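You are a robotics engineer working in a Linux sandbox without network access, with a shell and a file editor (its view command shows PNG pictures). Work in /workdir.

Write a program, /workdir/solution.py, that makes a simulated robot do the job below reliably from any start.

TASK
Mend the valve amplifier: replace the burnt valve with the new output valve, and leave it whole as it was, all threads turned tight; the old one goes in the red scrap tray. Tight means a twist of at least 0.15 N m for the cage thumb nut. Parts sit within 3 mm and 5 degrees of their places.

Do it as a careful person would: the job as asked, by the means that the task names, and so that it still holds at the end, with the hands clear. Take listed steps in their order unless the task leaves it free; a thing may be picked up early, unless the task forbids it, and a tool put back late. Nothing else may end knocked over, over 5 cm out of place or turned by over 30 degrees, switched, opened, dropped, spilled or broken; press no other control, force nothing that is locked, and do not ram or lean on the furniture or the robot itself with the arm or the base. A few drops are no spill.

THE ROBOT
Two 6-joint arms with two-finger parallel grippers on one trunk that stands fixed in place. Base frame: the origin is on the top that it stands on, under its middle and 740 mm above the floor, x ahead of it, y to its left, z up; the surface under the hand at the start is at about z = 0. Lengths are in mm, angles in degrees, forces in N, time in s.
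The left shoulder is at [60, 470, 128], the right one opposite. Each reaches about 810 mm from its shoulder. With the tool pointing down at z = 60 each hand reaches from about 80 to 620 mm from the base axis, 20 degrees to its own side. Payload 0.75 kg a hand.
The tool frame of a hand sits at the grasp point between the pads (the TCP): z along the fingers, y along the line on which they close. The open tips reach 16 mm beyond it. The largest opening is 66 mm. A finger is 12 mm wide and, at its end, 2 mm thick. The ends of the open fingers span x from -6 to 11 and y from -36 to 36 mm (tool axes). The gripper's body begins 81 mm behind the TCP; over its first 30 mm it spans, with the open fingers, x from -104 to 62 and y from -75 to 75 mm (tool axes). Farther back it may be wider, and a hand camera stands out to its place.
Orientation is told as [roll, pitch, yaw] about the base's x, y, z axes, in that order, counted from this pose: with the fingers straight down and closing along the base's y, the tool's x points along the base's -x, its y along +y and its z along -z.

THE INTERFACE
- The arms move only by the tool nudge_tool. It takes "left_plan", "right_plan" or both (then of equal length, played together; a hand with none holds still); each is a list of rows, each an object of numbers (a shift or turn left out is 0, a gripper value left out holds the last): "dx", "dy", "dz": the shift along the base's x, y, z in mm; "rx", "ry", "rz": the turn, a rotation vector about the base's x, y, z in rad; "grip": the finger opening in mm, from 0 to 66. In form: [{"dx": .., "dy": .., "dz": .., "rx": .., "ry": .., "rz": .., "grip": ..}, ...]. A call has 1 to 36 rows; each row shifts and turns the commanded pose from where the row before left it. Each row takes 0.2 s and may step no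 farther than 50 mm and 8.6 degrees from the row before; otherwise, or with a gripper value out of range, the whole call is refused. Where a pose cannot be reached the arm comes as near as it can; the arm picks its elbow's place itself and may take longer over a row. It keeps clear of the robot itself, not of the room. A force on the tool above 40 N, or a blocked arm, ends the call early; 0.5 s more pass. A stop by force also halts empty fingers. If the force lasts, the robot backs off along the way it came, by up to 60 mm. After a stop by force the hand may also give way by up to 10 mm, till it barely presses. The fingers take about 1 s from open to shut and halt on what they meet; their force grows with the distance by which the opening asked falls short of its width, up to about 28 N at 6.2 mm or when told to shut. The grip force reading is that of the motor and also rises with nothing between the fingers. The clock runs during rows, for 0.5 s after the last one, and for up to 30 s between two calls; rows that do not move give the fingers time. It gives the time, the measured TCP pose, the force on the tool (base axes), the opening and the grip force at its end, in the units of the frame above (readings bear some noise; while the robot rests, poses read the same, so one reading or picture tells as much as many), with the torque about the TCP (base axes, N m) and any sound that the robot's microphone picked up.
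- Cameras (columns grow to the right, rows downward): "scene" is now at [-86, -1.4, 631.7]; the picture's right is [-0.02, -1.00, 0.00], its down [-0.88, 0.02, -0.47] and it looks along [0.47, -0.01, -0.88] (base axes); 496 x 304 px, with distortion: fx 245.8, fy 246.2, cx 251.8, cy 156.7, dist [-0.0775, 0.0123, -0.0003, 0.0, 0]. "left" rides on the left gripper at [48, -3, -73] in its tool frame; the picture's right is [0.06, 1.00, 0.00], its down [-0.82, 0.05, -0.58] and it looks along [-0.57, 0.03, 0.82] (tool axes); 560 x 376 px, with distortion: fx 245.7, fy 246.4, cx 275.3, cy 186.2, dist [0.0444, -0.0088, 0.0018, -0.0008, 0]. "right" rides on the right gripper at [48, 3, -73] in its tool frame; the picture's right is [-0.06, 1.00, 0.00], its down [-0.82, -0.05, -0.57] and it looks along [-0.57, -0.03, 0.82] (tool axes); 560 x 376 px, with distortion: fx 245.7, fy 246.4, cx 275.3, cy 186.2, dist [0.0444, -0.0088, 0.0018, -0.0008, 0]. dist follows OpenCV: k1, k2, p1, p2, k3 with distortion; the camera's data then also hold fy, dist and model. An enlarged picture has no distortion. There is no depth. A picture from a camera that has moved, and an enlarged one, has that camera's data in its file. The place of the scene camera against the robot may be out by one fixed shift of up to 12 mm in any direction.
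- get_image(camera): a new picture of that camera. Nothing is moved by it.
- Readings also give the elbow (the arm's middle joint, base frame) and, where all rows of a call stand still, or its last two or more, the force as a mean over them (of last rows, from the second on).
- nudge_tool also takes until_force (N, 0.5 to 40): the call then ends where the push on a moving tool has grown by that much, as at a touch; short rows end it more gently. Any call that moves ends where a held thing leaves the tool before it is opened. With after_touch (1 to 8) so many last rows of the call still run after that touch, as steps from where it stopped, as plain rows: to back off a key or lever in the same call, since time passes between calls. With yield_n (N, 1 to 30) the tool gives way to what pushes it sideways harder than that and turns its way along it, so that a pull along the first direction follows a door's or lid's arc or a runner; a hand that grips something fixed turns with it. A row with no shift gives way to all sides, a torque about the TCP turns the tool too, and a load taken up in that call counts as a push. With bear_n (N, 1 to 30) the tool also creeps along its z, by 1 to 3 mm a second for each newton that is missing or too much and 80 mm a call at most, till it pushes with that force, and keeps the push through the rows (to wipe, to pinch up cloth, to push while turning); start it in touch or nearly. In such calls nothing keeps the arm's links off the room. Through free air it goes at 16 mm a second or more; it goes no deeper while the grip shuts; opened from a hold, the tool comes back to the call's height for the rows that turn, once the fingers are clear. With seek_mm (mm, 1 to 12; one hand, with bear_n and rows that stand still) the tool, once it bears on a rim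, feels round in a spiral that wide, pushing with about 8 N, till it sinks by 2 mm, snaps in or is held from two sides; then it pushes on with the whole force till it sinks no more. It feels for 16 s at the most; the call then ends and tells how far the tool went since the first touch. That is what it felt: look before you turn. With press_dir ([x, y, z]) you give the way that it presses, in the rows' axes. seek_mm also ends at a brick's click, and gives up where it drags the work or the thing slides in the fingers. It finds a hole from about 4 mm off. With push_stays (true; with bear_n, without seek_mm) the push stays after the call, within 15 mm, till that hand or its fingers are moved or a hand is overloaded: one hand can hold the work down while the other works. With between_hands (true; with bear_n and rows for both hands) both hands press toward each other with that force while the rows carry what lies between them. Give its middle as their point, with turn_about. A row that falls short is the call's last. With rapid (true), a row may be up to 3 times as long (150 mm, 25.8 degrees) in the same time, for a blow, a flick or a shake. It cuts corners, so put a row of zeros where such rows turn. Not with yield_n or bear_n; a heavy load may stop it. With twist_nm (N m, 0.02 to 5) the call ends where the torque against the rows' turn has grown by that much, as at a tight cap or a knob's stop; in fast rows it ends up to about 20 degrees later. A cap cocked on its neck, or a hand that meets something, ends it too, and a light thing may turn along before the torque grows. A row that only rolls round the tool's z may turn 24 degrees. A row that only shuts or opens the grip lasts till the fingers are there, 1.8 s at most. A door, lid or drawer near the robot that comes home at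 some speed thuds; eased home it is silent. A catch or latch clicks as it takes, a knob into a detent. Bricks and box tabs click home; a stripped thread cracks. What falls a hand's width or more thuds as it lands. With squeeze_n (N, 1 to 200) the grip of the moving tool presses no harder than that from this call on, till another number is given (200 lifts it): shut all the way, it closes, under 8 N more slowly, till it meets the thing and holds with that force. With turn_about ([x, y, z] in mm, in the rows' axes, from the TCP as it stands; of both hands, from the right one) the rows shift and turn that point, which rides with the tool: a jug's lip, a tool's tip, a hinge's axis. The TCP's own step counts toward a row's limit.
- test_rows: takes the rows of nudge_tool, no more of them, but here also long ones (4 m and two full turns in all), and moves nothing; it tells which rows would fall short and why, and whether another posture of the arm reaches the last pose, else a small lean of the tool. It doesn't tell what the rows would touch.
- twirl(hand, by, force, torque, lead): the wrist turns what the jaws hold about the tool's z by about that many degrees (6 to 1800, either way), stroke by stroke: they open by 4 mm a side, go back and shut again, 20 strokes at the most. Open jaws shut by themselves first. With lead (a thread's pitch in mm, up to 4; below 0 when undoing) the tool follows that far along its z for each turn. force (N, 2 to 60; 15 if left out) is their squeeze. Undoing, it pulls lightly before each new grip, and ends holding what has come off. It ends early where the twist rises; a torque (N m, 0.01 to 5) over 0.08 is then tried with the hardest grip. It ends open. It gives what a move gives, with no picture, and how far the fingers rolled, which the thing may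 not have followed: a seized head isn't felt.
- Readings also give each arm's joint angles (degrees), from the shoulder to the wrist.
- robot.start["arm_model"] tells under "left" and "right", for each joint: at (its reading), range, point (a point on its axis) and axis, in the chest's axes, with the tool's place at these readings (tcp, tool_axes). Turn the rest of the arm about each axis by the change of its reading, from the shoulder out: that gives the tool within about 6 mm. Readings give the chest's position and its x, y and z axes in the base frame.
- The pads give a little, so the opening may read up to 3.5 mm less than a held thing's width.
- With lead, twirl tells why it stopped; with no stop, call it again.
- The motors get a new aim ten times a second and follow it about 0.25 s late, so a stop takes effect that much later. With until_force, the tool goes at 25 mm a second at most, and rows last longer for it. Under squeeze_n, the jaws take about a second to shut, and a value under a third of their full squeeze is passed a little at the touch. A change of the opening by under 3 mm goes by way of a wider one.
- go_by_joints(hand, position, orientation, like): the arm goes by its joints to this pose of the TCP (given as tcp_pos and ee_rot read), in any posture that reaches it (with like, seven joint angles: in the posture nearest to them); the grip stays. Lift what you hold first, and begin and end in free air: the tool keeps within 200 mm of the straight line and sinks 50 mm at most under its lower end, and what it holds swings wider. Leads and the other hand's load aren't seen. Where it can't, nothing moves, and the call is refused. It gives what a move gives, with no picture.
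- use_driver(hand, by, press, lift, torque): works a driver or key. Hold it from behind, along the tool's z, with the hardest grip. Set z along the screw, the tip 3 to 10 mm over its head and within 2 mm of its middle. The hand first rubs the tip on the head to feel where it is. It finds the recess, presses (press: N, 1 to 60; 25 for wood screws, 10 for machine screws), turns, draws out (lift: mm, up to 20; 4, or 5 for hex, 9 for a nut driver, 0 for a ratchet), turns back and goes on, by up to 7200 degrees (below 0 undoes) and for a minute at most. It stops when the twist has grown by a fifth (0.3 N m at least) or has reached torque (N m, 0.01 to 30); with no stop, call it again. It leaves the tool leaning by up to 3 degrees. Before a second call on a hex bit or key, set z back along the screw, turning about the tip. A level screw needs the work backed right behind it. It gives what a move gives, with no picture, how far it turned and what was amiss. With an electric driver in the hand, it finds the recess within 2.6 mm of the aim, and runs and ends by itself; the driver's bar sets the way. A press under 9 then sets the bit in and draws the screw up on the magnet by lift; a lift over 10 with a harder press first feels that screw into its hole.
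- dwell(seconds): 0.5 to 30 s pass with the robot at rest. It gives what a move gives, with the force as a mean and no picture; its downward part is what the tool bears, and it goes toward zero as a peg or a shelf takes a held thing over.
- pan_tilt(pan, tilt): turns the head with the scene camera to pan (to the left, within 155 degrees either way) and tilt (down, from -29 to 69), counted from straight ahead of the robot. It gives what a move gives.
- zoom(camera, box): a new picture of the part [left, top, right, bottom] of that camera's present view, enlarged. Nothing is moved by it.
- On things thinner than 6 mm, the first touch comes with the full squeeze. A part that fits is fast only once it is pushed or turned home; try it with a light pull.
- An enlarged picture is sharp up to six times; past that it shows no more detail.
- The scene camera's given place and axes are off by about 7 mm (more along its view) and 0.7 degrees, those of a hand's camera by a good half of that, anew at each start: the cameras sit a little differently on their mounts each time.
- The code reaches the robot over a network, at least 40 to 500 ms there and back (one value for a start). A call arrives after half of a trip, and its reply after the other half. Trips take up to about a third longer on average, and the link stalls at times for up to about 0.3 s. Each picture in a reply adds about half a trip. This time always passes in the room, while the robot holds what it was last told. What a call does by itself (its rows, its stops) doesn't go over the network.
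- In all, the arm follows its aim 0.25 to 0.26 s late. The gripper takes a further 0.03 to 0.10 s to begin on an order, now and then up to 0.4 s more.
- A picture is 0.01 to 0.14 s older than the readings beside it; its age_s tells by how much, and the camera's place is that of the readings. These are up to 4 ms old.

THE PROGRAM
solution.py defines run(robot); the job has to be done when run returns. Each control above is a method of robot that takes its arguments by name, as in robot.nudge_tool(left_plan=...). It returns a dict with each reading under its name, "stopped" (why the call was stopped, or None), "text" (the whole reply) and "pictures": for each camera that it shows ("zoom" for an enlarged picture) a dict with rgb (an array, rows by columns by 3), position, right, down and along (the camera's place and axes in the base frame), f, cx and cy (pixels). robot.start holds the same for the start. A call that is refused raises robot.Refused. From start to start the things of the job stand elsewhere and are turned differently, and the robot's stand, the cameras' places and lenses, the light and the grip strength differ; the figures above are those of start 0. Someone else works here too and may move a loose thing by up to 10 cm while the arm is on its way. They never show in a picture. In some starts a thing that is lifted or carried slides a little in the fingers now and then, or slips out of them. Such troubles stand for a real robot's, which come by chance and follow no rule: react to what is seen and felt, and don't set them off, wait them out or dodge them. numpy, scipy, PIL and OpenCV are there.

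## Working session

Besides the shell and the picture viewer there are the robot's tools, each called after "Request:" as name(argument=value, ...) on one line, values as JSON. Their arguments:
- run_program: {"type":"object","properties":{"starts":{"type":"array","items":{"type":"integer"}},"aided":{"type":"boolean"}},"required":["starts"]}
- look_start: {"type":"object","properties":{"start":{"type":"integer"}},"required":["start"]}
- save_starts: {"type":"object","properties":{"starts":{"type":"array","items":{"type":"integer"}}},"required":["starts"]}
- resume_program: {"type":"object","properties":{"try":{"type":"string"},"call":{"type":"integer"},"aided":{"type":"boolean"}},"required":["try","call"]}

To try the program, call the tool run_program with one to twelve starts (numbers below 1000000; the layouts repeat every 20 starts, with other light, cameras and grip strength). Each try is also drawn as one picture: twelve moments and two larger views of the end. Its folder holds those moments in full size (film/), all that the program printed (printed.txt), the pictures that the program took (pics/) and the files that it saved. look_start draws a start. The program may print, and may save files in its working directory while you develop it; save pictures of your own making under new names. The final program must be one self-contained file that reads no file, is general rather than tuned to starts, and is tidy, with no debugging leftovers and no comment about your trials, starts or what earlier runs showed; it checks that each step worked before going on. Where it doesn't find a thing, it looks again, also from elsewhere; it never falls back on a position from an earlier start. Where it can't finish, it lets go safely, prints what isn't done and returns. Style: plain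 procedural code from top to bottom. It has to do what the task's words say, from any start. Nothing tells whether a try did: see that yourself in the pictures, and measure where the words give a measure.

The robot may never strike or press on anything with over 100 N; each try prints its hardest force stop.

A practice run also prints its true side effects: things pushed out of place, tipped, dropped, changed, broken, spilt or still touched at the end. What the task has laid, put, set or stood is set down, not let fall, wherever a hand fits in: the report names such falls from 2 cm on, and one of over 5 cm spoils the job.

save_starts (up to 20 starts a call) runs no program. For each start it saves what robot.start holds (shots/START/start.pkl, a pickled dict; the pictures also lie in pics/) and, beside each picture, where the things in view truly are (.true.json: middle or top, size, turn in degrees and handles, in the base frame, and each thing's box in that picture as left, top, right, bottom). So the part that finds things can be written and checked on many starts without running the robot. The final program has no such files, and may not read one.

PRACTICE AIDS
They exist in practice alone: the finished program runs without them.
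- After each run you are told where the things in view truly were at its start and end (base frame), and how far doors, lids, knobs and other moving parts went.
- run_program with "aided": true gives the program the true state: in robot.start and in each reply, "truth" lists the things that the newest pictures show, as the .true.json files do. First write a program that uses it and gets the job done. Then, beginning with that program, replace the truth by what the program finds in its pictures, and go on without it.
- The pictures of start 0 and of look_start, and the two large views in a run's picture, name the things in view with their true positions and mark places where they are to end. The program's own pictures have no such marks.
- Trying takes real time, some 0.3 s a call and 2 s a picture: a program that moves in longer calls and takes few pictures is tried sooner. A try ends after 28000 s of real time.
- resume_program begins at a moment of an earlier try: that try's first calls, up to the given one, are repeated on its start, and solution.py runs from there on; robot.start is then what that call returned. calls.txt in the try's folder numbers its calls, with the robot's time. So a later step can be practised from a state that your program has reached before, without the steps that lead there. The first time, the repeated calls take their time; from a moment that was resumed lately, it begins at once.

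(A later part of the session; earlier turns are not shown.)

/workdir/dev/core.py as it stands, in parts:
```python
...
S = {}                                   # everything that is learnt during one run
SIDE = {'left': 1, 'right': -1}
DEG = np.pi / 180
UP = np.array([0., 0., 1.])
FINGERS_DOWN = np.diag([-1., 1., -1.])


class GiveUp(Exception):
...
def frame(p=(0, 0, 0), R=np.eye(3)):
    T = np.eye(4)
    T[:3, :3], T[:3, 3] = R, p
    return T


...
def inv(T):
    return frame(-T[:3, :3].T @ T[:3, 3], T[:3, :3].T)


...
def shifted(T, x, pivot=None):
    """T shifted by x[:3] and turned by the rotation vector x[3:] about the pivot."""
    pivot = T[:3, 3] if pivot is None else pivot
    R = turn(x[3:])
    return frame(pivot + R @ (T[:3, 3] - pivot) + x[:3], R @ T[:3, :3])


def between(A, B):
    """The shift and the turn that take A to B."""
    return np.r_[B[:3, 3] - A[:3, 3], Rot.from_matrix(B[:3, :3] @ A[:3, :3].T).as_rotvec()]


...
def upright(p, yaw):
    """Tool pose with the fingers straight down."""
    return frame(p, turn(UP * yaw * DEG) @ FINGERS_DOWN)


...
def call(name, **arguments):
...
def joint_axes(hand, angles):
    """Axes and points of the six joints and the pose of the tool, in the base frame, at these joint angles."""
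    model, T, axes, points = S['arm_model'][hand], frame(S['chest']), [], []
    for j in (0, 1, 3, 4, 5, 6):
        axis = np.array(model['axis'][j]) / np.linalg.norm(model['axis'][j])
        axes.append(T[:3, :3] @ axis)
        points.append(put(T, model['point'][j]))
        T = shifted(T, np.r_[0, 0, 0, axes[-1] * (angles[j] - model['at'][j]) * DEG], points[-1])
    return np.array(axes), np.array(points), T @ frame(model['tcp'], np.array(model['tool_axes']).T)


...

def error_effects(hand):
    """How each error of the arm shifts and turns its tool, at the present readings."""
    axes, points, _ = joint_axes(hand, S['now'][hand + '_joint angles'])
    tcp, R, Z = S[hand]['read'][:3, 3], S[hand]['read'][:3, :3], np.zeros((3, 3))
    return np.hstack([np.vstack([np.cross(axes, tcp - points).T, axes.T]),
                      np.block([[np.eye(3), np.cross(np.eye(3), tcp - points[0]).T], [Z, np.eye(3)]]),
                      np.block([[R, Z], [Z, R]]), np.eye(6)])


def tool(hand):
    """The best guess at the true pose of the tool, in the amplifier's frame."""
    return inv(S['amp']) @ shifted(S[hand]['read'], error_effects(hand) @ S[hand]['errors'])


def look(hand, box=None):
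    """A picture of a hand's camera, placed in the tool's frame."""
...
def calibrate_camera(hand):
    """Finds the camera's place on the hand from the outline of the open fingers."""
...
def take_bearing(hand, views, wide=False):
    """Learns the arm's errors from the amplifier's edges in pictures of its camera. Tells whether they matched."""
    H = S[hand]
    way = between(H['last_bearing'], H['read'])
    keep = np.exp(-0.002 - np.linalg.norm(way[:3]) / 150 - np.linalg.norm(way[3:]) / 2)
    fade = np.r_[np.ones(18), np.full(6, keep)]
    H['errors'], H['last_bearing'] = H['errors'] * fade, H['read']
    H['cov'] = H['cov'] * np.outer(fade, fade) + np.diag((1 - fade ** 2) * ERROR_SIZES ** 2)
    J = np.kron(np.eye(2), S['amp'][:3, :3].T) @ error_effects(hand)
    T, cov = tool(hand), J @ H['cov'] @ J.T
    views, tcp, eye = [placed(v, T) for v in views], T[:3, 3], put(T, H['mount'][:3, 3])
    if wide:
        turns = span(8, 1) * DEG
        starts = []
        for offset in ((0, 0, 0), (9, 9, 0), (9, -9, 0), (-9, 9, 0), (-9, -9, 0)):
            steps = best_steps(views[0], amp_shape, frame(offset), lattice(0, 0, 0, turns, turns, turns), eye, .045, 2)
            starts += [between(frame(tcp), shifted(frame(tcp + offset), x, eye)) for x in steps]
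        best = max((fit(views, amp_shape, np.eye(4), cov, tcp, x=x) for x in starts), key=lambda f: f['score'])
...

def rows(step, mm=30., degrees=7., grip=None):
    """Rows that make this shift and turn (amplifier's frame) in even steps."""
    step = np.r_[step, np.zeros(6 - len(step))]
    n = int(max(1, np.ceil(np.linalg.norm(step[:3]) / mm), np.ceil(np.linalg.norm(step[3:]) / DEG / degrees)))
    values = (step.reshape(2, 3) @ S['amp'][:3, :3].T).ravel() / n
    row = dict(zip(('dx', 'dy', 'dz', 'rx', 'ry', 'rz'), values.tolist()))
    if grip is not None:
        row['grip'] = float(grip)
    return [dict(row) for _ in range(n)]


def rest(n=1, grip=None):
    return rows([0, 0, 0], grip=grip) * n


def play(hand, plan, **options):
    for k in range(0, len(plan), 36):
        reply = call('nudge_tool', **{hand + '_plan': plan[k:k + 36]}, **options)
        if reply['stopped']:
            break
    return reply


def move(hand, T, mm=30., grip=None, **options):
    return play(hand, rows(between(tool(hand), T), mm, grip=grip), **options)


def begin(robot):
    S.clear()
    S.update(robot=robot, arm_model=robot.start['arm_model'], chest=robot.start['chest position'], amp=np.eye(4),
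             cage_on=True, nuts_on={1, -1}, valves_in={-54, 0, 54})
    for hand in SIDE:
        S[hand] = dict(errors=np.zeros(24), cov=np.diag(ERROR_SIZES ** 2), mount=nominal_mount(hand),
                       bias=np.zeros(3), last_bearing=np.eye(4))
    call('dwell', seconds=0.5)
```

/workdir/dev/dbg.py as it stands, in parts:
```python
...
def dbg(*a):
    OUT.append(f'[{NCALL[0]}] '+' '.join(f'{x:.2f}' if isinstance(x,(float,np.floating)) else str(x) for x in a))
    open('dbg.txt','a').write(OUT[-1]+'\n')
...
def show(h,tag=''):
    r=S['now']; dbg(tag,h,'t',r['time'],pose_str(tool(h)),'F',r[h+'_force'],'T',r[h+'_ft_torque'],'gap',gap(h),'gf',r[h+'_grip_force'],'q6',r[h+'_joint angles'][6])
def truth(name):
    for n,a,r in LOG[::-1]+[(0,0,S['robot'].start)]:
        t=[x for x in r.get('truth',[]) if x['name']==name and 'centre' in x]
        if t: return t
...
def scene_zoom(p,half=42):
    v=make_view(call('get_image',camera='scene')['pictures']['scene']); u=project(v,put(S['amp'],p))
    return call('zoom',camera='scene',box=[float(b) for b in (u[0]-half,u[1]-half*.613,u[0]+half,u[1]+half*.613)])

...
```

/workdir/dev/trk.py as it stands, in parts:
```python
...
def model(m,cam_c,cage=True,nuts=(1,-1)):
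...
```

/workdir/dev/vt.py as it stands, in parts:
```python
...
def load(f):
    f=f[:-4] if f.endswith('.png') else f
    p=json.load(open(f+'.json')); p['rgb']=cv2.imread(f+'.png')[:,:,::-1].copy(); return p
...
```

```bash
cd /workdir; cat dev/dbg.py; cat mk.py; cat dev/e6.py; cat runs/009_start0/dbg.txt; ls runs/009_start0 runs/009_start0/pics
```

```text
# ---- development helpers
import pickle, os
np.set_printoptions(precision=2,suppress=True,linewidth=220)
LOG=[]; OUT=[]; NCALL=[0]
def dbg(*a):
    OUT.append(f'[{NCALL[0]}] '+' '.join(f'{x:.2f}' if isinstance(x,(float,np.floating)) else str(x) for x in a))
    open('dbg.txt','a').write(OUT[-1]+'\n')
def overlay(view,T,shape,s=1):
    o=cv2.resize(np.ascontiguousarray(view['rgb'][:,:,::-1]),None,fx=s,fy=s,interpolation=cv2.INTER_CUBIC)
    hid=cv2.resize(view['hidden'].astype(np.uint8),None,fx=s,fy=s,interpolation=cv2.INTER_NEAREST)
    o[cv2.morphologyEx(hid,cv2.MORPH_GRADIENT,np.ones((2,2)))>0]=(255,0,255)
    if shape:
        E=shape(put(inv(T),view['T'][:3,3])); uv=project(view,put(T,E[:,:3]))
        for u in uv[in_sight(view,uv)]:
            x,y=((u+.5)*s).astype(int); o[max(y-1,0):y+1,max(x-1,0):x+1]=(0,255,0)
    return o
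def dbg_fit(tag,views,shape,f):
    dbg(tag,'score',f['score'],'n',f['count'],'x',f['x'][:3],f['x'][3:]/DEG)
    for i,v in enumerate(views): cv2.imwrite(f"f{NCALL[0]:04d}_{tag.replace(' ','_')}{i}.jpg",overlay(v,f['T'],shape))
def extra(r):
    return ' / '.join(l for l in r['text'].split('\n') if not l.startswith(('left_','right_','chest','head pan','time:','taken')) and 'joints allow' not in l and 'f, cx and cy' not in l)
_call=call
def call(name,**a):
    keep_state(); r=_call(name,**a); NCALL[0]+=1
    LOG.append((name,a,r))
    e=extra(r)
    if e or r['stopped']: dbg('   >>',name,e,'| STOPPED',r['stopped'])
    return r
def pose_str(T):
    R=T[:3,:3]@FINGERS_DOWN if T[2,2]<0 else T[:3,:3]
    y=yaw_of(T); tilt=Rot.from_matrix(R@turn(-UP*y*DEG)).as_rotvec()/DEG
    return f'{T[:3,3]} tilt {tilt[:2]} yaw {y:.1f}'
def show(h,tag=''):
    r=S['now']; dbg(tag,h,'t',r['time'],pose_str(tool(h)),'F',r[h+'_force'],'T',r[h+'_ft_torque'],'gap',gap(h),'gf',r[h+'_grip_force'],'q6',r[h+'_joint angles'][6])
def truth(name):
    for n,a,r in LOG[::-1]+[(0,0,S['robot'].start)]:
        t=[x for x in r.get('truth',[]) if x['name']==name and 'centre' in x]
        if t: return t
STATES={}
def keep_state():
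    STATES[NCALL[0]]=pickle.dumps({k:(v if k!='now' else {a:b for a,b in v.items() if a not in('pictures','truth')}) for k,v in S.items() if k!='robot'})
def restore(robot,n,blob):
    import base64
    S.clear(); S.update(pickle.loads(base64.b64decode(blob))); S['robot']=robot; NCALL[0]=n
    for h in SIDE: S[h].setdefault('bias',np.array([.6,.5,0]))
def dump():
    keep_state(); pickle.dump(STATES,open('states.pkl','wb'))
    pickle.dump(LOG,open('log.pkl','wb'))
def scene_zoom(p,half=42):
    v=make_view(call('get_image',camera='scene')['pictures']['scene']); u=project(v,put(S['amp'],p))
    return call('zoom',camera='scene',box=[float(b) for b in (u[0]-half,u[1]-half*.613,u[0]+half,u[1]+half*.613)])

RESUME=None
def devrun(robot,body):
    if RESUME: restore(robot,*RESUME)
    else: begin(robot)
    try: body()
    finally: dump()
#!/usr/bin/env python3
"""mk.py script [try call]: builds a development solution.py"""
import sys,pickle,base64,os
parts=[open(f).read() for f in ('dev/core.py','dev/steps.py','dev/dbg.py') if os.path.exists(f)]
parts.append(open(sys.argv[1]).read())
if len(sys.argv)>2:
    d='runs/'+sys.argv[2]; n=int(sys.argv[3])
    blob=pickle.load(open(d+'/states.pkl','rb'))[n] if os.path.exists(d+'/states.pkl') else open(d+'/state.pkl','rb').read()
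    parts.append(f'RESUME=({n},{base64.b64encode(blob)!r})\n')
parts.append('def run(robot):\n    devrun(robot,body)\n')
open('solution.py','w').write('\n'.join(parts))
compile(open('solution.py').read(),'solution.py','exec')
def body():
    h='left'
    play(h,rows([0.7,0,8],grip=31)+rest(2)); show(h)
    for sgn in (-1,1):
        for i in range(7):
            play(h,rows([0,0,0,0,0,sgn*8*DEG],degrees=8.5)+rest(1)); show(h)
        take_bearing(h,[look(h)]); scene_zoom([0,122,120])
        play(h,rows([0,0,0,0,0,-sgn*56*DEG])+rest(1)); show(h,'back')
    dbg(truth('amplifier chassis'))
    # side view of the nut and the fingers
    move('right',upright([-30,-260,200],60)); calibrate_camera('right')
    G=frame([-20,-190,100],turn([40*DEG,0,0])@upright([0,0,0],90)[:3,:3])
    move('right',raised(G,40)); take_bearing('right',[look('right')],True)
    move('right',G); v=look('right'); take_bearing('right',[v])
    u=project(placed(v,tool('right')),[0,-122,66]); look('right',(u[0]-50,u[1]-34,u[0]+50,u[1]+34))
[35]  left t 55.80 [ -2.66 125.85  78.89] tilt [1.02 0.63] yaw -90.0 F [-2.1, 1.9, -2.8] T [-0.1, -0.03, 0.09] gap 31.10 gf 0.10 q6 -35.30
[36]  left t 57.10 [ -2.54 125.39  79.8 ] tilt [0.84 0.65] yaw -97.8 F [0.0, -1.1, -2.1] T [0.01, 0.05, 0.1] gap 31.10 gf 0.00 q6 -43.20
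[37]  left t 58.40 [ -1.02 123.51  79.83] tilt [0.46 0.24] yaw -105.4 F [2.8, -4.2, -1.8] T [0.1, 0.09, 0.1] gap 31.10 gf 0.10 q6 -50.70
[38]  left t 59.80 [ -0.5  122.16  80.56] tilt [-0.17 -0.03] yaw -113.6 F [4.2, -6.9, 0.1] T [0.06, 0.12, 0.07] gap 31.10 gf 0.10 q6 -59.10
[39]  left t 61.10 [  1.92 124.43  80.97] tilt [-0.39  0.14] yaw -121.4 F [4.8, -6.2, -1.2] T [0.07, 0.1, 0.15] gap 31.10 gf 0.00 q6 -67.60
[40]  left t 62.40 [  4.81 126.27  80.48] tilt [-0.62  0.02] yaw -128.6 F [6.1, -3.6, -0.8] T [-0.06, 0.12, 0.16] gap 31.10 gf 0.00 q6 -75.50
[41]  left t 63.60 [  5.46 127.83  80.43] tilt [-1.02  0.06] yaw -136.7 F [6.0, -3.0, -0.9] T [-0.06, 0.07, 0.16] gap 31.00 gf 0.10 q6 -84.00
[42]  left t 65.00 [  6.13 128.31  80.45] tilt [-1.13  0.21] yaw -144.2 F [6.2, -1.9, -0.3] T [-0.1, 0.12, 0.14] gap 30.60 gf 0.00 q6 -91.90
[43] bearing left score 0.79 n 85 x [-0.46  0.48  0.41] [-0.1   0.06  0.03]
[46] back left t 69.60 [ -0.39 127.02  82.6 ] tilt [0.83 0.51] yaw -90.1 F [-2.6, 6.9, -0.8] T [-0.05, -0.07, -0.09] gap 31.00 gf 0.10 q6 -35.90
[47]  left t 70.90 [ -0.56 126.46  82.8 ] tilt [1.14 0.91] yaw -82.3 F [-3.7, 5.8, -1.5] T [-0.05, -0.07, -0.09] gap 31.00 gf 0.00 q6 -28.10
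[48]  left t 72.30 [ -0.6  126.85  82.38] tilt [1.49 0.98] yaw -74.2 F [-3.2, 6.4, -0.7] T [-0.02, -0.03, -0.07] gap 31.00 gf 0.00 q6 -19.90
[49]  left t 73.60 [ -1.11 125.91  83.12] tilt [1.67 1.35] yaw -66.4 F [-1.8, 3.8, -0.7] T [0.01, -0.06, -0.13] gap 31.00 gf 0.10 q6 -12.20
[50]  left t 74.90 [ -2.22 125.98  83.15] tilt [1.93 1.93] yaw -58.6 F [-4.2, 5.7, -0.3] T [-0.1, -0.12, -0.11] gap 31.00 gf 0.20 q6 -4.60
[51]  left t 76.30 [ -3.82 129.28  82.5 ] tilt [3.   2.33] yaw -51.2 F [-7.8, 13.2, 2.0] T [-0.7, -0.29, -0.49] gap 30.70 gf 0.10 q6 2.90
[52]  left t 77.60 [ -6.06 131.22  82.22] tilt [3.67 3.1 ] yaw -43.6 F [-9.6, 17.8, 1.6] T [-0.95, -0.55, -0.62] gap 30.20 gf 0.10 q6 10.40
[53]  left t 79.00 [ -7.31 131.96  81.95] tilt [3.97 3.47] yaw -35.7 F [-10.6, 18.5, 3.2] T [-1.16, -0.63, -0.7] gap 29.60 gf 0.00 q6 18.20
[54] bearing left score 0.69 n 94 x [-0.25 -0.02  0.6 ] [ 0.1   0.03 -0.02]
[57] back left t 83.60 [  1.89 123.52  80.8 ] tilt [0.84 0.59] yaw -88.9 F [3.9, -6.7, 0.6] T [0.05, 0.09, 0.09] gap 31.10 gf 0.10 q6 -34.60
[57] [{'name': 'amplifier chassis', 'centre': [293.0, 50.0, 62.0], 'size': [300.0, 184.0, 124.0], 'yaw': -90.0, 'tilt': 0, 'foot_top_z': [0.0, 124.0]}]
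[59] mount right 0.93 [-2.56 -4.91  0.12] [ 0.03 -0.06 -0.38]
[61] bearing right score 0.72 n 442 x [-8.64  1.62 -5.61] [-2.33 -0.21  3.71]
[63] bearing right score 0.69 n 412 x [ 0.07 -0.23  0.63] [0.12 0.07 0.12]
runs/009_start0:
calls.txt
dbg.txt
f0043_bearing_left0.jpg
f0054_bearing_left0.jpg
f0061_bearing_right0.jpg
f0063_bearing_right0.jpg
film
film.png
log.pkl
pics
printed.txt
solution.py
states.pkl

runs/009_start0/pics:
044_zoom.json
044_zoom.png
055_left.json
055_left.png
056_scene.json
056_scene.png
057_zoom.json
057_zoom.png
068_left.json
068_left.png
069_scene.json
069_scene.png
070_zoom.json
070_zoom.png
074_right.json
074_right.png
076_right.json
076_right.png
079_right.json
079_right.png
080_zoom.json
080_zoom.png
```

```bash
cd /workdir; cat mont.py; ./mont.py pics/m.png 2 1 runs/009_start0/pics/057_zoom.png runs/009_start0/pics/070_zoom.png runs/009_start0/pics/079_right.png runs/009_start0/pics/080_zoom.png 2>&1 || python3 mont.py pics/m.png 2 1 runs/009_start0/pics/057_zoom.png runs/009_start0/pics/070_zoom.png runs/009_start0/pics/079_right.png runs/009_start0/pics/080_zoom.png
```

```text
import sys, cv2, numpy as np, os
def mont(files,out,cols=2,scale=1.0,label=True):
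    ims=[]
    for f in files:
        im=cv2.imread(f) if isinstance(f,str) else f
        if scale!=1: im=cv2.resize(im,None,fx=scale,fy=scale,interpolation=cv2.INTER_CUBIC if scale>1 else cv2.INTER_AREA)
        if label and isinstance(f,str): cv2.putText(im,os.path.basename(f)[:-4],(3,14),0,0.5,(0,255,255),1)
        ims.append(im)
    h=max(i.shape[0] for i in ims); w=max(i.shape[1] for i in ims)
    rows=(len(ims)+cols-1)//cols
    M=np.zeros((rows*h,cols*w,3),np.uint8)
    for k,im in enumerate(ims):
        M[k//cols*h:k//cols*h+im.shape[0],k%cols*w:k%cols*w+im.shape[1]]=im
    cv2.imwrite(out,M)
if __name__=='__main__':
    mont(sys.argv[4:],sys.argv[1],int(sys.argv[2]),float(sys.argv[3]))
bash: line 40: ./mont.py: Permission denied
```

View /workdir/pics/m.png

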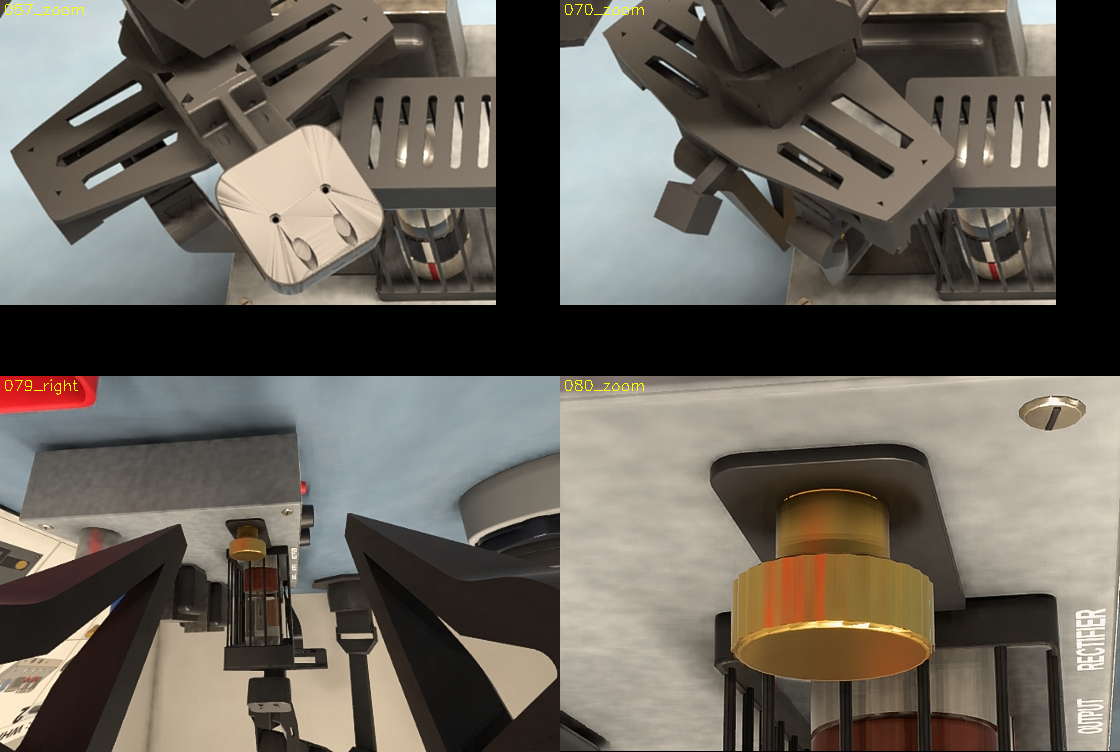

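View /workdir/start0/pics/000_scene.png

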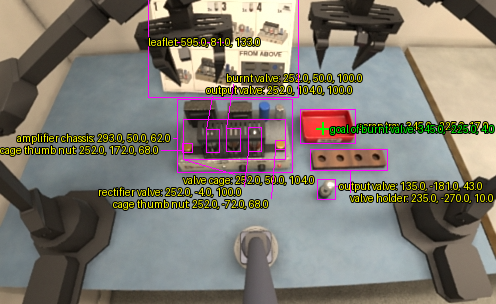

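```bash
cd /workdir; cat dev/e4.py dev/e5.py; sed -n 1,80p runs/007_start0/dbg.txt | cut -c1-220; cat runs/009_start0/printed.txt | head -30
```

```text
def again(h,err):
    a=np.array([0,0,12,0,0,0.]); R=tool(h)[:3,:3]; sh=put(inv(S['amp']),[60,470*SIDE[h],0]); d=tool(h)[:3,3]-sh; d[2]=0; d/=np.linalg.norm(d)
    b=np.r_[np.cross(UP,d)*7,d*2*DEG+UP*2*DEG]
    play(h,rows(a+err+b)+rest(1)+rows(-b)+rest(1)+rows(-a,6)+rest(2))
def body():
    c=np.array(truth('burnt valve')[0]['centre'])*[1,1,0]; S['amp']=frame(c+[4,-5,0])
    call('pan_tilt',pan=0,tilt=62)
    move('right',upright([0,-330,280],0))
    h='left'; s=1
    move(h,upright([0,230*s,260],-60*s)); calibrate_camera(h)
    move(h,upright([20,130*s,260],-90*s)); take_bearing(h,[look(h)],True); show(h)
    move(h,upright([0,110*s,240],-20*s)); take_bearing(h,[look(h)]); show(h)
    move(h,upright([0,122*s,200],-90*s),grip=40); play(h,rest(2)); take_bearing(h,[look(h)]); show(h)
    G=upright([0,122*s,110],-90*s)
    move(h,raised(G,40)); play(h,rest(2)); take_bearing(h,[look(h)]); show(h)
    move(h,G); play(h,rest(2)); take_bearing(h,[look(h)]); show(h)
    for i in range(4):
        again(h,between(tool(h),G)); show(h,'again'); take_bearing(h,[look(h)]); show(h)
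    for i in range(4):
        again(h,np.zeros(6)); show(h,'same')
    play(h,rows([0,0,-30],6)+rest(2)); show(h,'down');  take_bearing(h,[look(h)]); show(h)
    scene_zoom([0,122*s,90])
def run(robot):
    begin(robot)
    try: body()
    finally: dump()
def body():
    h='left'
    play(h,rows([0.7,0,0,0,0,-40*DEG],grip=33)+rest(2)); show(h); take_bearing(h,[look(h)])
    scene_zoom([0,122,90])
    for by in (-45,-90):
        r=call('twirl',hand=h,by=by,force=20,lead=-0.8); show(h,'twirl'); dbg(truth('cage thumb nut')); take_bearing(h,[look(h)]); show(h)
    r=call('twirl',hand=h,by=-720,force=20,lead=-0.8); show(h,'twirl'); dbg(truth('cage thumb nut')); take_bearing(h,[look(h)]); show(h)
    r=call('twirl',hand=h,by=-1080,force=20,lead=-0.8); show(h,'twirl'); dbg(truth('cage thumb nut')); take_bearing(h,[look(h)]); show(h)
    scene_zoom([0,122,90])
[5] mount left 0.96 [-2.26  0.69  1.72] [0.01 0.07 0.15]
[7] bearing left score 0.81 n 503 x [-0.19  5.81 -2.78] [ 2.25 -2.69 -3.57]
[7]  left t 9.90 [ 21.31 128.73 260.27] tilt [-2.61  3.01] yaw -86.1 F [-4.2, 6.4, -4.5] T [-0.01, -0.02, 0.08] gap 65.60 gf 0.00 q6 -36.30
[9] bearing left score 0.82 n 467 x [ 0.02  0.13 -0.09] [0.03 0.12 0.  ]
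[9]  left t 15.00 [ -0.98 110.11 240.34] tilt [2.71 3.18] yaw -20.8 F [-2.6, 6.8, -3.9] T [-0.03, 0.02, -0.05] gap 65.60 gf 0.00 q6 34.40
[12] bearing left score 0.77 n 365 x [0.06 0.16 0.06] [ 0.01 -0.07 -0.08]
[12]  left t 19.90 [ -0.85 117.79 199.25] tilt [-3.74  1.57] yaw -88.9 F [3.1, -5.9, 1.9] T [0.13, 0.02, 0.09] gap 40.00 gf 0.00 q6 -35.90
[15] bearing left score 0.74 n 331 x [0.17 0.02 0.46] [-0.    0.04  0.05]
[15]  left t 23.10 [  1.64 125.11 155.08] tilt [-0.89 -0.58] yaw -89.8 F [1.4, -0.4, 2.0] T [0.08, 0.1, -0.04] gap 40.00 gf 0.00 q6 -35.50
[18] bearing left score 0.64 n 202 x [-0.17  0.2   0.47] [-0.05  0.05 -0.05]
[18]  left t 26.40 [  0.72 122.44 109.45] tilt [ 0.44 -0.14] yaw -89.7 F [1.6, 0.4, 2.6] T [0.03, 0.09, -0.03] gap 40.00 gf 0.20 q6 -34.80
[19] again left t 29.60 [ -0.76 121.13 109.71] tilt [0.18 0.1 ] yaw -89.8 F [1.5, -1.7, 2.1] T [0.09, 0.04, 0.0] gap 40.00 gf 0.00 q6 -35.00
[20] bearing left score 0.63 n 201 x [ 0.08  0.05 -0.14] [-0.01  0.01 -0.01]
[20]  left t 29.60 [ -0.1  121.4  109.54] tilt [0.19 0.03] yaw -89.8 F [1.5, -1.7, 2.1] T [0.09, 0.04, 0.0] gap 40.00 gf 0.00 q6 -35.00
[21] again left t 32.80 [ -1.74 121.83 110.07] tilt [-0.22  0.  ] yaw -89.8 F [1.6, -1.5, 1.6] T [0.1, 0.0, 0.04] gap 40.00 gf 0.00 q6 -35.10
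[22] bearing left score 0.62 n 202 x [-0.16  0.17 -0.1 ] [0.   0.01 0.01]
[22]  left t 32.80 [ -1.27 122.29 109.93] tilt [-0.15 -0.09] yaw -89.9 F [1.6, -1.5, 1.6] T [0.1, 0.0, 0.04] gap 40.00 gf 0.00 q6 -35.10
[23] again left t 36.10 [ -0.88 120.36 112.49] tilt [-0.25 -0.1 ] yaw -90.3 F [0.8, -0.6, 3.0] T [0.13, 0.03, 0.04] gap 40.00 gf 0.00 q6 -35.50
[24] bearing left score 0.65 n 205 x [ 0.   -0.04  0.13] [-0.01  0.02 -0.03]
[24]  left t 36.10 [ -0.32 120.75 112.19] tilt [-0.24 -0.13] yaw -90.3 F [0.8, -0.6, 3.0] T [0.13, 0.03, 0.04] gap 40.00 gf 0.00 q6 -35.50
[25] again left t 39.20 [ -1.49 121.39 109.56] tilt [-0.02  0.06] yaw -90.2 F [-0.1, -0.8, 2.4] T [0.05, 0.02, 0.07] gap 40.00 gf 0.00 q6 -35.60
[26] bearing left score 0.68 n 202 x [ 0.09 -0.03  0.05] [-0.03 -0.   -0.03]
[26]  left t 39.20 [ -0.9  121.75 109.36] tilt [0.   0.01] yaw -90.3 F [-0.1, -0.8, 2.4] T [0.05, 0.02, 0.07] gap 40.00 gf 0.00 q6 -35.60
[27] same left t 42.50 [ -1.14 121.09 108.82] tilt [0.22 0.16] yaw -90.0 F [-0.3, 0.4, 1.9] T [0.05, -0.03, 0.05] gap 40.00 gf 0.00 q6 -35.40
[28] same left t 45.00 [ -0.87 121.4  108.89] tilt [0.32 0.15] yaw -90.1 F [-0.4, 0.7, 3.1] T [0.14, 0.03, -0.01] gap 40.00 gf 0.00 q6 -35.40
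[29] same left t 47.50 [ -0.35 121.23 108.68] tilt [0.32 0.05] yaw -89.9 F [0.0, -1.4, 2.2] T [0.11, 0.02, -0.01] gap 40.00 gf 0.10 q6 -35.20
[30] same left t 50.00 [ -1.18 121.28 108.52] tilt [0.12 0.07] yaw -90.0 F [0.5, -0.6, 3.6] T [0.08, -0.03, 0.01] gap 40.00 gf 0.10 q6 -35.40
[31] down left t 52.40 [ -1.15 121.7   79.22] tilt [-0.01  0.06] yaw -89.9 F [1.2, -0.2, 2.6] T [0.07, 0.09, -0.02] gap 40.00 gf 0.10 q6 -35.30
[32] bearing left score 0.61 n 144 x [ 0.08 -0.09 -0.08] [-0.01 -0.01  0.02]
[32]  left t 52.40 [ -0.67 122.38  79.04] tilt [0.05 0.03] yaw -90.0 F [1.2, -0.2, 2.6] T [0.07, 0.09, -0.02] gap 40.00 gf 0.10 q6 -35.30
```

```bash
cd /workdir; python3 - <<'E'
import pickle
L=pickle.load(open('runs/009_start0/log.pkl','rb'))
print(L[3][2]['text'])
print(L[3][2].keys())
s=pickle.load(open('shots/0/start.pkl','rb'))
print(s['arm_model'])
print(s.keys())
E
cat shots/0/pics/*scene*.true.json | head -c 3000
```

```text
time: 59.8
left_tcp_pos: [254.8, 172.6, 78.9]
left_ee_rot: [1.4, 2.6, -119.0]
left_force: [4.2, -6.9, 0.1]
left_ft_torque: [0.06, 0.12, 0.07]
left_finger_gap: 31.1
left_grip_force: 0.1
left_joint angles: [58.4, 6.2, 0.0, 112.0, -3.3, 62.0, -59.1]
left_elbow: [106.6, 394.9, 418.7]
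right_tcp_pos: [255.1, -285.8, 281.5]
right_ee_rot: [0.2, 0.0, 0.1]
right_force: [0.3, 1.0, -0.1]
right_ft_torque: [0.0, 0.0, -0.04]
right_finger_gap: 65.9
right_grip_force: 0.1
right_joint angles: [43.2, -16.5, 0.0, 97.1, 0.2, 99.3, 43.1]
right_elbow: [40.7, -492.1, 432.4]
left joints allow a turn about the tool's z of: [110.0, -230.0]
chest position: [-0.2, -0.2, 128.0]
chest axes: [[1.0, 0.0, 0.0], [0.0, 1.0, 0.0], [0.0, 0.0, 1.0]]
head pan, tilt: [-0.1, 62.0]
dict_keys(['stopped', 'text', 'time', 'left_tcp_pos', 'left_ee_rot', 'left_force', 'left_ft_torque', 'left_finger_gap', 'left_grip_force', 'left_joint angles', 'left_elbow', 'right_tcp_pos', 'right_ee_rot', 'right_force', 'right_ft_torque', 'right_finger_gap', 'right_grip_force', 'right_joint angles', 'right_elbow', "left joints allow a turn about the tool's z of", 'chest position', 'chest axes', 'head pan, tilt', 'truth', 'pictures'])
{'left': {'at': [60.19, 17.9, 0.0, 51.77, 0.13, 111.56, 60.04], 'range': [[-175.0, 175.0], [-104.0, 70.0], [0.0, 0.0], [2.0, 178.0], [-175.0, 175.0], [-105.0, 126.0], [-175.0, 175.0]], 'point': [[60.0, 470.0, -48.0], [60.0, 470.0, 0.0], [60.0, 470.0, 0.0], [134.0, 340.8, 267.2], [227.2, 178.1, 336.7], [273.9, 96.8, 371.4], [272.6, 98.6, 266.7]], 'axis': [[0.0, 0.0, -1.0], [0.8677, 0.4972, 0.0], [0.0, 0.0, 0.0], [0.8677, 0.4972, 0.0], [-0.4662, 0.8136, -0.3474], [0.868, 0.4965, -0.0021], [0.0125, -0.0176, 0.9998]], 'slides': [False, False, False, False, False, False, False], 'tcp': [271.4, 100.3, 171.7], 'tool_axes': [[-0.9999, 0.0025, 0.0117], [0.0028, 0.9998, 0.0175], [-0.0117, 0.0176, -0.9998]]}, 'right': {'at': [49.94, 7.61, 0.0, 66.35, 0.04, 107.14, 49.71], 'range': [[-175.0, 175.0], [-104.0, 70.0], [0.0, 0.0], [2.0, 178.0], [-175.0, 175.0], [-105.0, 126.0], [-175.0, 175.0]],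 'point': [[60.0, -470.0, -48.0], [60.0, -470.0, 0.0], [60.0, -470.0, 0.0], [123.6, -394.4, 289.5], [247.3, -247.3, 344.7], [309.1, -173.7, 372.4], [307.8, -175.2, 267.6]], 'axis': [[0.0, 0.0, 1.0], [-0.7654, 0.6436, 0.0], [0.0, 0.0, 0.0], [-0.7654, 0.6436, 0.0], [0.6185, 0.7356, 0.2762], [-0.7655, 0.6434, 0.0007], [-0.013, -0.0143, -0.9998]], 'slides': [False, False, False, False, False, False, False], 'tcp': [306.6, -176.6, 172.7], 'tool_axes': [[-0.9999, -0.0033, 0.0123], [-0.0035, 0.9999, -0.0143], [-0.0122, -0.0143, -0.9998]]}}
dict_keys(['stopped', 'text', 'time', 'left_tcp_pos', 'left_ee_rot', 'left_force', 'left_ft_torque', 'left_finger_gap', 'left_grip_force', 'left_joint angles', 'left_elbow', 'right_tcp_pos', 'right_ee_rot', 'right_force', 'right_ft_torque', 'right_finger_gap', 'right_grip_force', 'right_joint angles', 'right_elbow', 'chest position', 'chest axes', 'head pan, tilt', 'pictures', 'arm_model'])
{"time_s": 0.0, "things": [{"name": "valve cage", "centre": [252.0, 50.0, 104.0], "size": [272.0, 54.0, 96.0], "yaw": -90.0, "tilt": 0, "foot_top_z": [56.0, 152.0], "box": [183, 119, 285, 159]}, {"name": "output valve", "centre": [252.0, 104.0, 100.0], "size": [32.0, 32.0, 86.0], "yaw": -90.0, "tilt": 0, "foot_top_z": [57.0, 143.0], "box": [206, 129, 219, 152]}, {"name": "output valve", "centre": [135.0, -181.0, 43.0], "size": [32.0, 32.0, 86.0], "yaw": 143.0, "tilt": 0, "foot_top_z": [0.0, 86.0], "box": [317, 179, 335, 199]}, {"name": "rectifier valve", "centre": [252.0, -4.0, 100.0], "size": [32.0, 32.0, 86.0], "yaw": -90.0, "tilt": 0, "foot_top_z": [57.0, 143.0], "box": [248, 127, 261, 151]}, {"name": "cage thumb nut", "centre": [252.0, 172.0, 68.0], "size": [24.0, 24.0, 19.0], "yaw": -90.0, "tilt": 0, "foot_top_z": [58.0, 77.0], "box": [182, 143, 192,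 152]}, {"name": "cage thumb nut", "centre": [252.0, -72.0, 68.0], "size": [24.0, 24.0, 19.0], "yaw": -90.0, "tilt": 0, "foot_top_z": [58.0, 77.0], "box": [275, 140, 285, 149]}, {"name": "burnt valve", "centre": [252.0, 50.0, 100.0], "size": [32.0, 32.0, 86.0], "yaw": -90.0, "tilt": 0, "foot_top_z": [57.0, 143.0], "box": [226, 128, 240, 151]}, {"name": "red scrap tray", "top": [345.0, -225.0, 4.0], "size": [144.0, 94.0], "yaw": -90.0}, {"name": "amplifier chassis", "centre": [293.0, 50.0, 62.0], "size": [300.0, 184.0, 124.0], "yaw": -90.0, "tilt": 0, "foot_top_z": [0.0, 124.0], "box": [177, 99, 292, 172]}, {"name": "scrap tray", "centre": [345.0, -225.0, 17.0], "size": [150.0, 100.0, 34.0], "yaw": -90.0, "tilt": 0, "foot_top_z": [0.0, 34.0], "box": [300, 109, 355, 143]}, {"name": "valve holder", "centre": [235.0, -270.0, 10.0], "size": [52.0, 208.0, 20.0], "yaw": 0.0, "tilt": 0, "foot_top_z": [0.0, 20.0], "box": [310, 149, 387, 170]}, {"name": "leaflet", "centre": [595.0, 81.0, 133.0], "size": [420.0, 193.0, 265.0], "yaw": -95.0, "tilt": 0, "foot_top_z": [0.0, 265.0], "box": [148, -11, 298, 97]}]}
```

```bash
cd /workdir; cat > dev/fr1.py <<'E'
import pickle,sys
exec(open('dev/core.py').read())
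np.set_printoptions(precision=2,suppress=True,linewidth=220)
st=pickle.load(open('shots/0/start.pkl','rb'))
S.update(arm_model=st['arm_model'],chest=st['chest position'])
L=pickle.load(open('runs/007_start0/log.pkl','rb'))+pickle.load(open('runs/009_start0/log.pkl','rb'))
def rd(r,h): return frame(r[h+'_tcp_pos'],Rot.from_euler('xyz',r[h+'_ee_rot'],degrees=True).as_matrix()@FINGERS_DOWN)
h='left'
C=rd(st,h)
for n,a,r in L:
    if n!='nudge_tool' or h+'_plan' not in a: continue
    for row in a[h+'_plan']:
        C=shifted(C,np.array([row.get(k,0) for k in('dx','dy','dz','rx','ry','rz')]))
    ax,pt,T=joint_axes(h,r[h+'_joint angles']); tcp=np.array(r[h+'_tcp_pos'])
    J=np.vstack([np.cross(ax,tcp-pt).T,ax.T])
    d=between(rd(r,h),C); e=np.linalg.solve(J,d)/DEG
    tau=J.T@np.r_[np.array(r[h+'_force'])/1000,r[h+'_ft_torque']]
    print(np.array(r[h+'_joint angles'])[[0,1,3,4,5,6]],'d',d[:3],'e',e,'tau',tau, between(T,rd(r,h))[:3])
E
python3 dev/fr1.py
```

```text
[ 44.3 -14.7  98.9   1.2  96.8 -15.3] d [ 0.7  0.7 -4.1] e [ 0.65 -0.69  1.41 -1.2  -1.68  0.09] tau [ 0.09  0.1  -1.74  0.07 -1.06  0.09] [ 0.61  0.28 -0.05]
[ 53.1   0.8  83.6   0.5  95.8 -36.3] d [ 0.98 -4.7  -0.65] e [ 1.06 -0.19  0.34 -1.35 -1.67  0.09] tau [-0.24  0.62  2.62 -0.12  1.5   0.08] [0.21 0.26 0.21]
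[58.9  4.2 83.2 -2.  97.1 34.4] d [ 0.38 -4.32 -1.61] e [ 0.51  0.55 -0.4  -0.39 -0.43  0.51] tau [-0.47  0.62  2.42 -0.19  1.35 -0.05] [0.6  0.22 0.15]
[ 57.2  -1.   97.3  -0.1  81.9 -35.9] d [ 1.66 -0.03 -1.06] e [ 0.53 -0.83  1.22 -1.36 -1.98  0.37] tau [ 0.27  0.1  -2.29  0.11 -1.54  0.06] [ 0.29 -0.07  0.25]
[ 57.2  -1.   97.4  -0.1  81.8 -35.9] d [ 1.56 -0.13 -0.86] e [ 0.55 -0.83  1.18 -1.36 -1.94  0.4 ] tau [ 0.13 -0.11 -2.    0.07 -1.21  0.09] [ 0.42 -0.02  0.57]
[ 58.    0.3 104.1  -3.5  74.9 -35.6] d [-0.1  -3.13 -7.61] e [ 1.12  0.56  0.89 -1.58 -1.8   1.34] tau [-0.29 -0.95 -1.34 -0.22 -0.29 -0.06] [-0.17  0.01  0.26]
[ 58.1   0.3 104.2  -3.5  74.8 -35.5] d [ 0.   -2.93 -6.71] e [ 1.02  0.49  0.8  -1.44 -1.67  1.19] tau [-0.29 -0.56 -0.76 -0.18 -0.1  -0.05] [ 0.32  0.05 -0.13]
[ 58.5   4.  108.4  -3.8  68.1 -34.8] d [-0.93 -3.63 -7.99] e [ 1.12  0.62  0.9  -1.38 -2.12  1.58] tau [-0.49 -0.95 -1.02 -0.34 -0.12 -0.08] [ 0.19  0.47 -0.18]
[ 58.5   4.1 108.6  -3.8  68.  -34.8] d [-0.73 -3.73 -6.39] e [ 1.1   0.55  0.67 -1.37 -1.81  1.54] tau [-0.52 -0.86 -0.8  -0.28 -0.02 -0.03] [ 0.4  -0.09 -0.2 ]
[ 58.5   4.1 108.5  -3.5  67.9 -35. ] d [-0.35 -3.17 -6.35] e [ 0.96  0.33  0.93 -1.3  -2.14  1.17] tau [-0.11 -0.69 -1.18 -0.12 -0.34 -0.01] [-0.32  0.16 -0.11]
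[ 58.6   3.7 109.   -3.4  67.5 -35.1] d [ 0.65 -3.28 -6.09] e [ 0.89  0.53  0.62 -1.39 -1.86  0.98] tau [-0.22 -0.52 -1.02 -0.17 -0.33  0.03] [0.24 0.34 0.04]
[ 58.6   3.7 108.5  -3.4  67.8 -35.5] d [ 1.21 -2.27 -8.32] e [ 0.68  0.73  0.83 -1.31 -2.03  1.04] tau [-0.16 -0.96 -1.   -0.13 -0.05  0.03] [ 0.03  0.48 -0.08]
[ 58.6   3.8 108.9  -3.4  67.6 -35.6] d [ 2.14 -2.01 -7.71] e [ 0.56  0.76  0.67 -1.37 -1.89  1.23] tau [ 0.12 -0.81 -0.81  0.08 -0.07  0.07] [ 0.24  0.18 -0.33]
[ 58.5   4.1 108.7  -3.4  67.8 -35.4] d [ 1.74 -1.71 -7.01] e [ 0.57  0.48  0.87 -1.33 -2.04  1.02] tau [-0.04 -0.64 -0.34 -0.04  0.13  0.05] [-0.04 -0.21 -0.13]
[ 58.5   4.2 108.6  -3.5  67.9 -35.4] d [ 1.44 -2.01 -7.11] e [ 0.6   0.46  0.91 -1.26 -2.14  1.13] tau [-0.01 -0.95 -0.46 -0.08  0.3  -0.02] [-0.12  0.06  0.09]
[ 58.5   4.2 108.6  -3.6  67.9 -35.2] d [ 0.94 -1.81 -6.91] e [ 0.61  0.4   0.95 -1.18 -2.07  0.91] tau [ 0.28 -0.7  -0.88  0.06 -0.13 -0.02] [ 0.1  -0.3  -0.13]
[ 58.5   4.  108.8  -3.4  67.6 -35.4] d [ 1.74 -1.91 -6.71] e [ 0.58  0.58  0.69 -1.31 -1.82  1.01] tau [-0.04 -1.24 -1.18 -0.12 -0.09  0.01] [-0.13  0.15 -0.57]
[ 58.5   6.3 112.1  -3.4  62.  -35.3] d [ 2.04 -2.21 -7.51] e [ 0.67  0.91  0.46 -1.6  -1.8   1.55] tau [-0.3  -0.86 -0.85 -0.16 -0.05 -0.03] [ 0.44 -0.03  0.15]
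[ 58.5   6.3 112.1  -3.5  63.  -35.3] d [ 4.54 -5.81  0.89] e [ 0.57  0.18 -0.42 -1.43 -1.36  1.31] tau [0.16 1.02 1.55 0.25 0.43 0.1 ] [ 0.11  0.4  -0.32]
[ 58.5   6.3 112.   -3.4  63.1 -43.2] d [ 4.44 -5.31 -0.01] e [ 0.56 -0.08  0.12 -1.5  -2.09  1.15] tau [ 0.11  0.73  0.26  0.2  -0.16  0.1 ] [0.34 0.26 0.13]
[ 58.4   6.3 112.   -3.5  62.5 -50.7] d [ 3.04 -3.41 -0.01] e [ 0.44 -0.49  0.69 -1.21 -2.29  0.51] tau [-0.11  0.52 -1.12  0.03 -0.87  0.09] [-0.08 -0.31  0.16]
[ 58.4   6.2 112.   -3.3  62.  -59.1] d [ 2.54 -2.01 -0.71] e [ 0.33 -0.59  0.98 -1.11 -2.37  0.66] tau [ 0.03 -0.32 -2.67  0.06 -1.5   0.06] [0.03 0.18 0.29]
[ 57.8   5.9 112.2  -3.2  61.9 -67.6] d [ 0.14 -4.31 -1.11] e [ 0.83 -0.72  1.23 -1.04 -2.93  0.93] tau [-0.34  0.16 -2.23 -0.05 -1.44  0.14] [-0.09  0.09 -0.23]
[ 57.2   5.8 112.5  -3.   61.5 -75.5] d [-2.66 -6.11 -0.61] e [ 1.18 -0.9   1.37 -0.66 -3.11  0.3 ] tau [-1.23 -0.01 -1.94 -0.38 -1.23  0.16] [ 0.36 -0.11  0.06]
[ 56.8   5.5 112.9  -2.7  61.1 -84. ] d [-3.26 -7.71 -0.51] e [ 1.3  -0.82  1.23 -0.44 -3.18  0.41] tau [-1.31  0.02 -1.76 -0.45 -1.15  0.16] [ 0.13 -0.02 -0.01]
[ 56.6   5.4 112.9  -2.5  61.  -91.9] d [-3.96 -8.21 -0.51] e [ 1.27 -1.02  1.5  -0.09 -3.59 -0.3 ] tau [-1.56 -0.16 -1.65 -0.54 -1.    0.14] [ 0.1   0.47 -0.61]
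[ 58.1   5.8 112.   -3.4  63.5 -35.9] d [ 2.64 -7.31 -3.11] e [ 0.98  0.72 -0.26 -1.45 -1.82  1.85] tau [-0.5   0.54  2.58 -0.28  1.36 -0.08] [0.58 0.06 0.13]
[ 58.1   6.2 111.4  -3.3  64.2 -28.1] d [ 2.74 -6.81 -3.31] e [ 0.99  0.73 -0.25 -1.58 -1.74  2.01] tau [ 0.04  0.77  2.64 -0.01  1.28 -0.08] [0.28 0.35 0.01]
[ 58.1   6.3 111.3  -3.4  64.5 -19.9] d [ 2.74 -7.21 -2.91] e [ 0.9   0.91 -0.57 -1.31 -1.33  1.68] tau [-0.24  0.55  2.56 -0.12  1.39 -0.07] [ 0.27  0.12 -0.29]
[ 58.1   6.6 110.8  -3.1  65.1 -12.2] d [ 3.24 -6.31 -3.61] e [ 0.76  1.   -0.56 -1.33 -1.25  1.75] tau [-0.08  0.42  1.57 -0.17  0.8  -0.12] [ 0.22  0.19 -0.04]
[ 58.1   6.8 110.6  -2.8  65.7  -4.6] d [ 4.34 -6.41 -3.61] e [ 0.66  1.1  -0.71 -1.4  -1.23  1.88] tau [ 0.24  0.28  2.31  0.04  1.25 -0.1 ] [ 0.47 -0.17  0.23]
[ 58.1   6.9 110.5  -3.   66.7   2.9] d [ 5.74 -9.81 -3.01] e [ 0.43  1.27 -1.13 -0.75 -1.61  1.89] tau [ 0.22 -0.72  3.92 -0.13  2.32 -0.46] [ 0.04  0.35 -0.45]
[ 58.1   7.1 110.5  -2.7  67.6  10.4] d [  7.94 -11.81  -2.71] e [ 0.23  1.4  -1.43 -0.62 -1.98  1.96] tau [ 0.   -0.7   5.32 -0.42  2.92 -0.57] [0.36 0.01 0.24]
[ 58.1   7.1 110.5  -2.5  68.   18.2] d [  9.14 -12.61  -2.41] e [-0.04  1.54 -1.72 -0.3  -1.93  1.69] tau [ 0.25 -1.4   5.09 -0.34  2.96 -0.64] [ 0.43 -0.05 -0.16]
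[ 58.1   6.7 111.1  -3.5  63.6 -34.6] d [ 0.54 -3.71 -1.61] e [ 0.94 -0.19  0.64 -1.44 -1.93  0.6 ] tau [ 0.08 -0.5  -2.7   0.08 -1.45  0.08] [ 0.16 -0.1   0.05]
```

```bash
cd /workdir; python3 - <<'E'
s=open('dev/core.py').read()
old=s[s.index('def error_effects(hand):'):s.index('def tool(hand):')]
new='''def error_effects(axes, points, read):
    """How each error of an arm shifts and turns its tool."""
    tcp, R, Z = read[:3, 3], read[:3, :3], np.zeros((3, 3))
    return np.hstack([np.vstack([np.cross(axes, tcp - points).T, axes.T]),
                      np.block([[np.eye(3), np.cross(np.eye(3), tcp - points[0]).T], [Z, np.eye(3)]]),
                      np.block([[R, Z], [Z, R]]), np.eye(6)])


def angles_of(hand):
    return np.array(S['now'][hand + '_joint angles'], float)[JOINTS]


def present_effects(hand):
    return error_effects(*joint_axes(hand, angles_of(hand))[:2], S[hand]['read'])


def reading_for(hand, T):
    """The pose that is read and the joint angles when the tool truly is at T, and whether it gets there."""
    angles, goal = angles_of(hand), S['amp'] @ T
    offset = inv(joint_axes(hand, angles)[2]) @ S[hand]['read']
    weights = np.array([1, 1, 1, 150, 150, 150])
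    for _ in range(60):
        axes, points, read = joint_axes(hand, angles)
        read = read @ offset
        effects = error_effects(axes, points, read)
        miss = between(shifted(read, effects @ S[hand]['errors']), goal) * weights
        if np.linalg.norm(miss) < 0.02:
            break
        J = effects[:, :6] * weights[:, None]
        angles = angles + np.linalg.solve(J.T @ J + 20 * np.eye(6), J.T @ miss) / max(1, np.linalg.norm(miss) / 60) / DEG
    return read, angles, np.linalg.norm(miss) < 1


'''
s=s.replace(old,new)
s=s.replace("shifted(S[hand]['read'], error_effects(hand) @ S[hand]['errors'])","shifted(S[hand]['read'], present_effects(hand) @ S[hand]['errors'])")
s=s.replace("@ error_effects(hand)\n","@ present_effects(hand)\n")
s=s.replace("""    for j in (0, 1, 3, 4, 5, 6):
        axis""","""    for j, angle in zip(JOINTS, angles):
        axis""").replace("(angles[j] - model['at'][j])","(angle - model['at'][j])")
s=s.replace("FINGERS_DOWN = np.diag([-1., 1., -1.])\n","FINGERS_DOWN = np.diag([-1., 1., -1.])\nJOINTS = [0, 1, 3, 4, 5, 6]\n")
old=s[s.index('def rows(step'):s.index('def begin(robot):')]
new='''def rows(step, mm=30., degrees=7., grip=None):
    """Rows that make this shift and turn (base axes) in even steps."""
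    step = np.r_[step, np.zeros(6 - len(step))]
    n = int(max(1, np.ceil(np.linalg.norm(step[:3]) / mm), np.ceil(np.linalg.norm(step[3:]) / DEG / degrees)))
    row = dict(zip(('dx', 'dy', 'dz', 'rx', 'ry', 'rz'), (step / n).tolist()))
    if grip is not None:
        row['grip'] = float(grip)
    return [dict(row) for _ in range(n)]


def rest(n=1, grip=None):
    return rows([0, 0, 0], grip=grip) * n


def roll(hand, degrees, pace=8.):
    """Rows that turn the last joint alone; seen from above, a hand that points down turns left."""
    return rows(np.r_[0, 0, 0, -S[hand]['read'][:3, 2] * degrees * DEG], degrees=pace)


def play(hand, plan, **options):
    for k in range(0, len(plan), 36):
        reply = call('nudge_tool', **{hand + '_plan': plan[k:k + 36]}, **options)
        if reply['stopped']:
            break
    return reply


def step_to(hand, T):
    return between(S[hand]['read'], reading_for(hand, T)[0])


def move(hand, T, mm=30., grip=None, **options):
    return play(hand, rows(step_to(hand, T), mm, grip=grip) + rest(), **options)


def settle(hand, T, within=0.8, tries=5, rise=12.):
    """Brings the tool to T exactly. Each try comes in the same way, so that the joints' friction is the same."""
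    for k in range(tries + 1):
        miss = between(tool(hand), T)
        if k == tries or k and np.linalg.norm(miss * [1, 1, 0.3, 60, 60, 60]) < within:
            return miss
        out = S[hand]['read'][:3, 3] - [60, 470 * SIDE[hand], 0]
        out = out * [1, 1, 0] / np.hypot(out[0], out[1])
        aside = np.r_[np.cross(UP, out) * 7, (out + UP) * 2 * DEG]
        above = np.r_[UP * rise, 0, 0, 0]
        play(hand, rows(above + aside + step_to(hand, T) * (1 if k < 2 else 0.7)) + rest() + rows(-aside) + rest()
             + rows(-above, 6) + rest(2))


'''
s=s.replace(old,new)
open('dev/core.py','w').write(s)
E
cat > dev/e7.py <<'E'
def body():
    c=np.array(truth('burnt valve')[0]['centre'])*[1,1,0]; S['amp']=frame(c+[4,-5,0])
    call('pan_tilt',pan=0,tilt=62)
    move('right',upright([0,-330,280],0))
    h='left'; s=1
    move(h,upright([0,230*s,260],-60*s)); calibrate_camera(h)
    move(h,upright([20,130*s,260],-90*s)); take_bearing(h,[look(h)],True); show(h)
    move(h,upright([0,122*s,180],-90*s),grip=36); take_bearing(h,[look(h)]); show(h)
    G=upright([0,122*s,112],-95*s)
    move(h,G); take_bearing(h,[look(h)]); show(h)
    dbg(settle(h,G)); take_bearing(h,[look(h)]); show(h)
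    play(h,rows([0,0,-29],6)+rest(2)); take_bearing(h,[look(h)]); show(h)
    play(h,roll(h,-35)+rest(1,31)); show(h)
    for i in range(40):
        play(h,rest(1,0)); show(h,'shut')
        play(h,roll(h,60)+rest(1)); show(h,'turned'); 
        z=tool(h)[2,3]
        play(h,rows([0,0,12],4)+rest(2)); show(h,'pull'); dbg(i,[(t['centre'],t['yaw']) for t in truth('cage thumb nut')])
        if tool(h)[2,3]>z+5: break
        play(h,rows([0,0,-12],4)+rest(1,31)+roll(h,-60)+rest(1)); show(h,'back')
        take_bearing(h,[look(h)])
    play(h,rows([0,0,20],4)+rest(2)); show(h,'up'); look(h); scene_zoom([0,122,70])
E
./mk.py dev/e7.py
```

```text
(no output)
```

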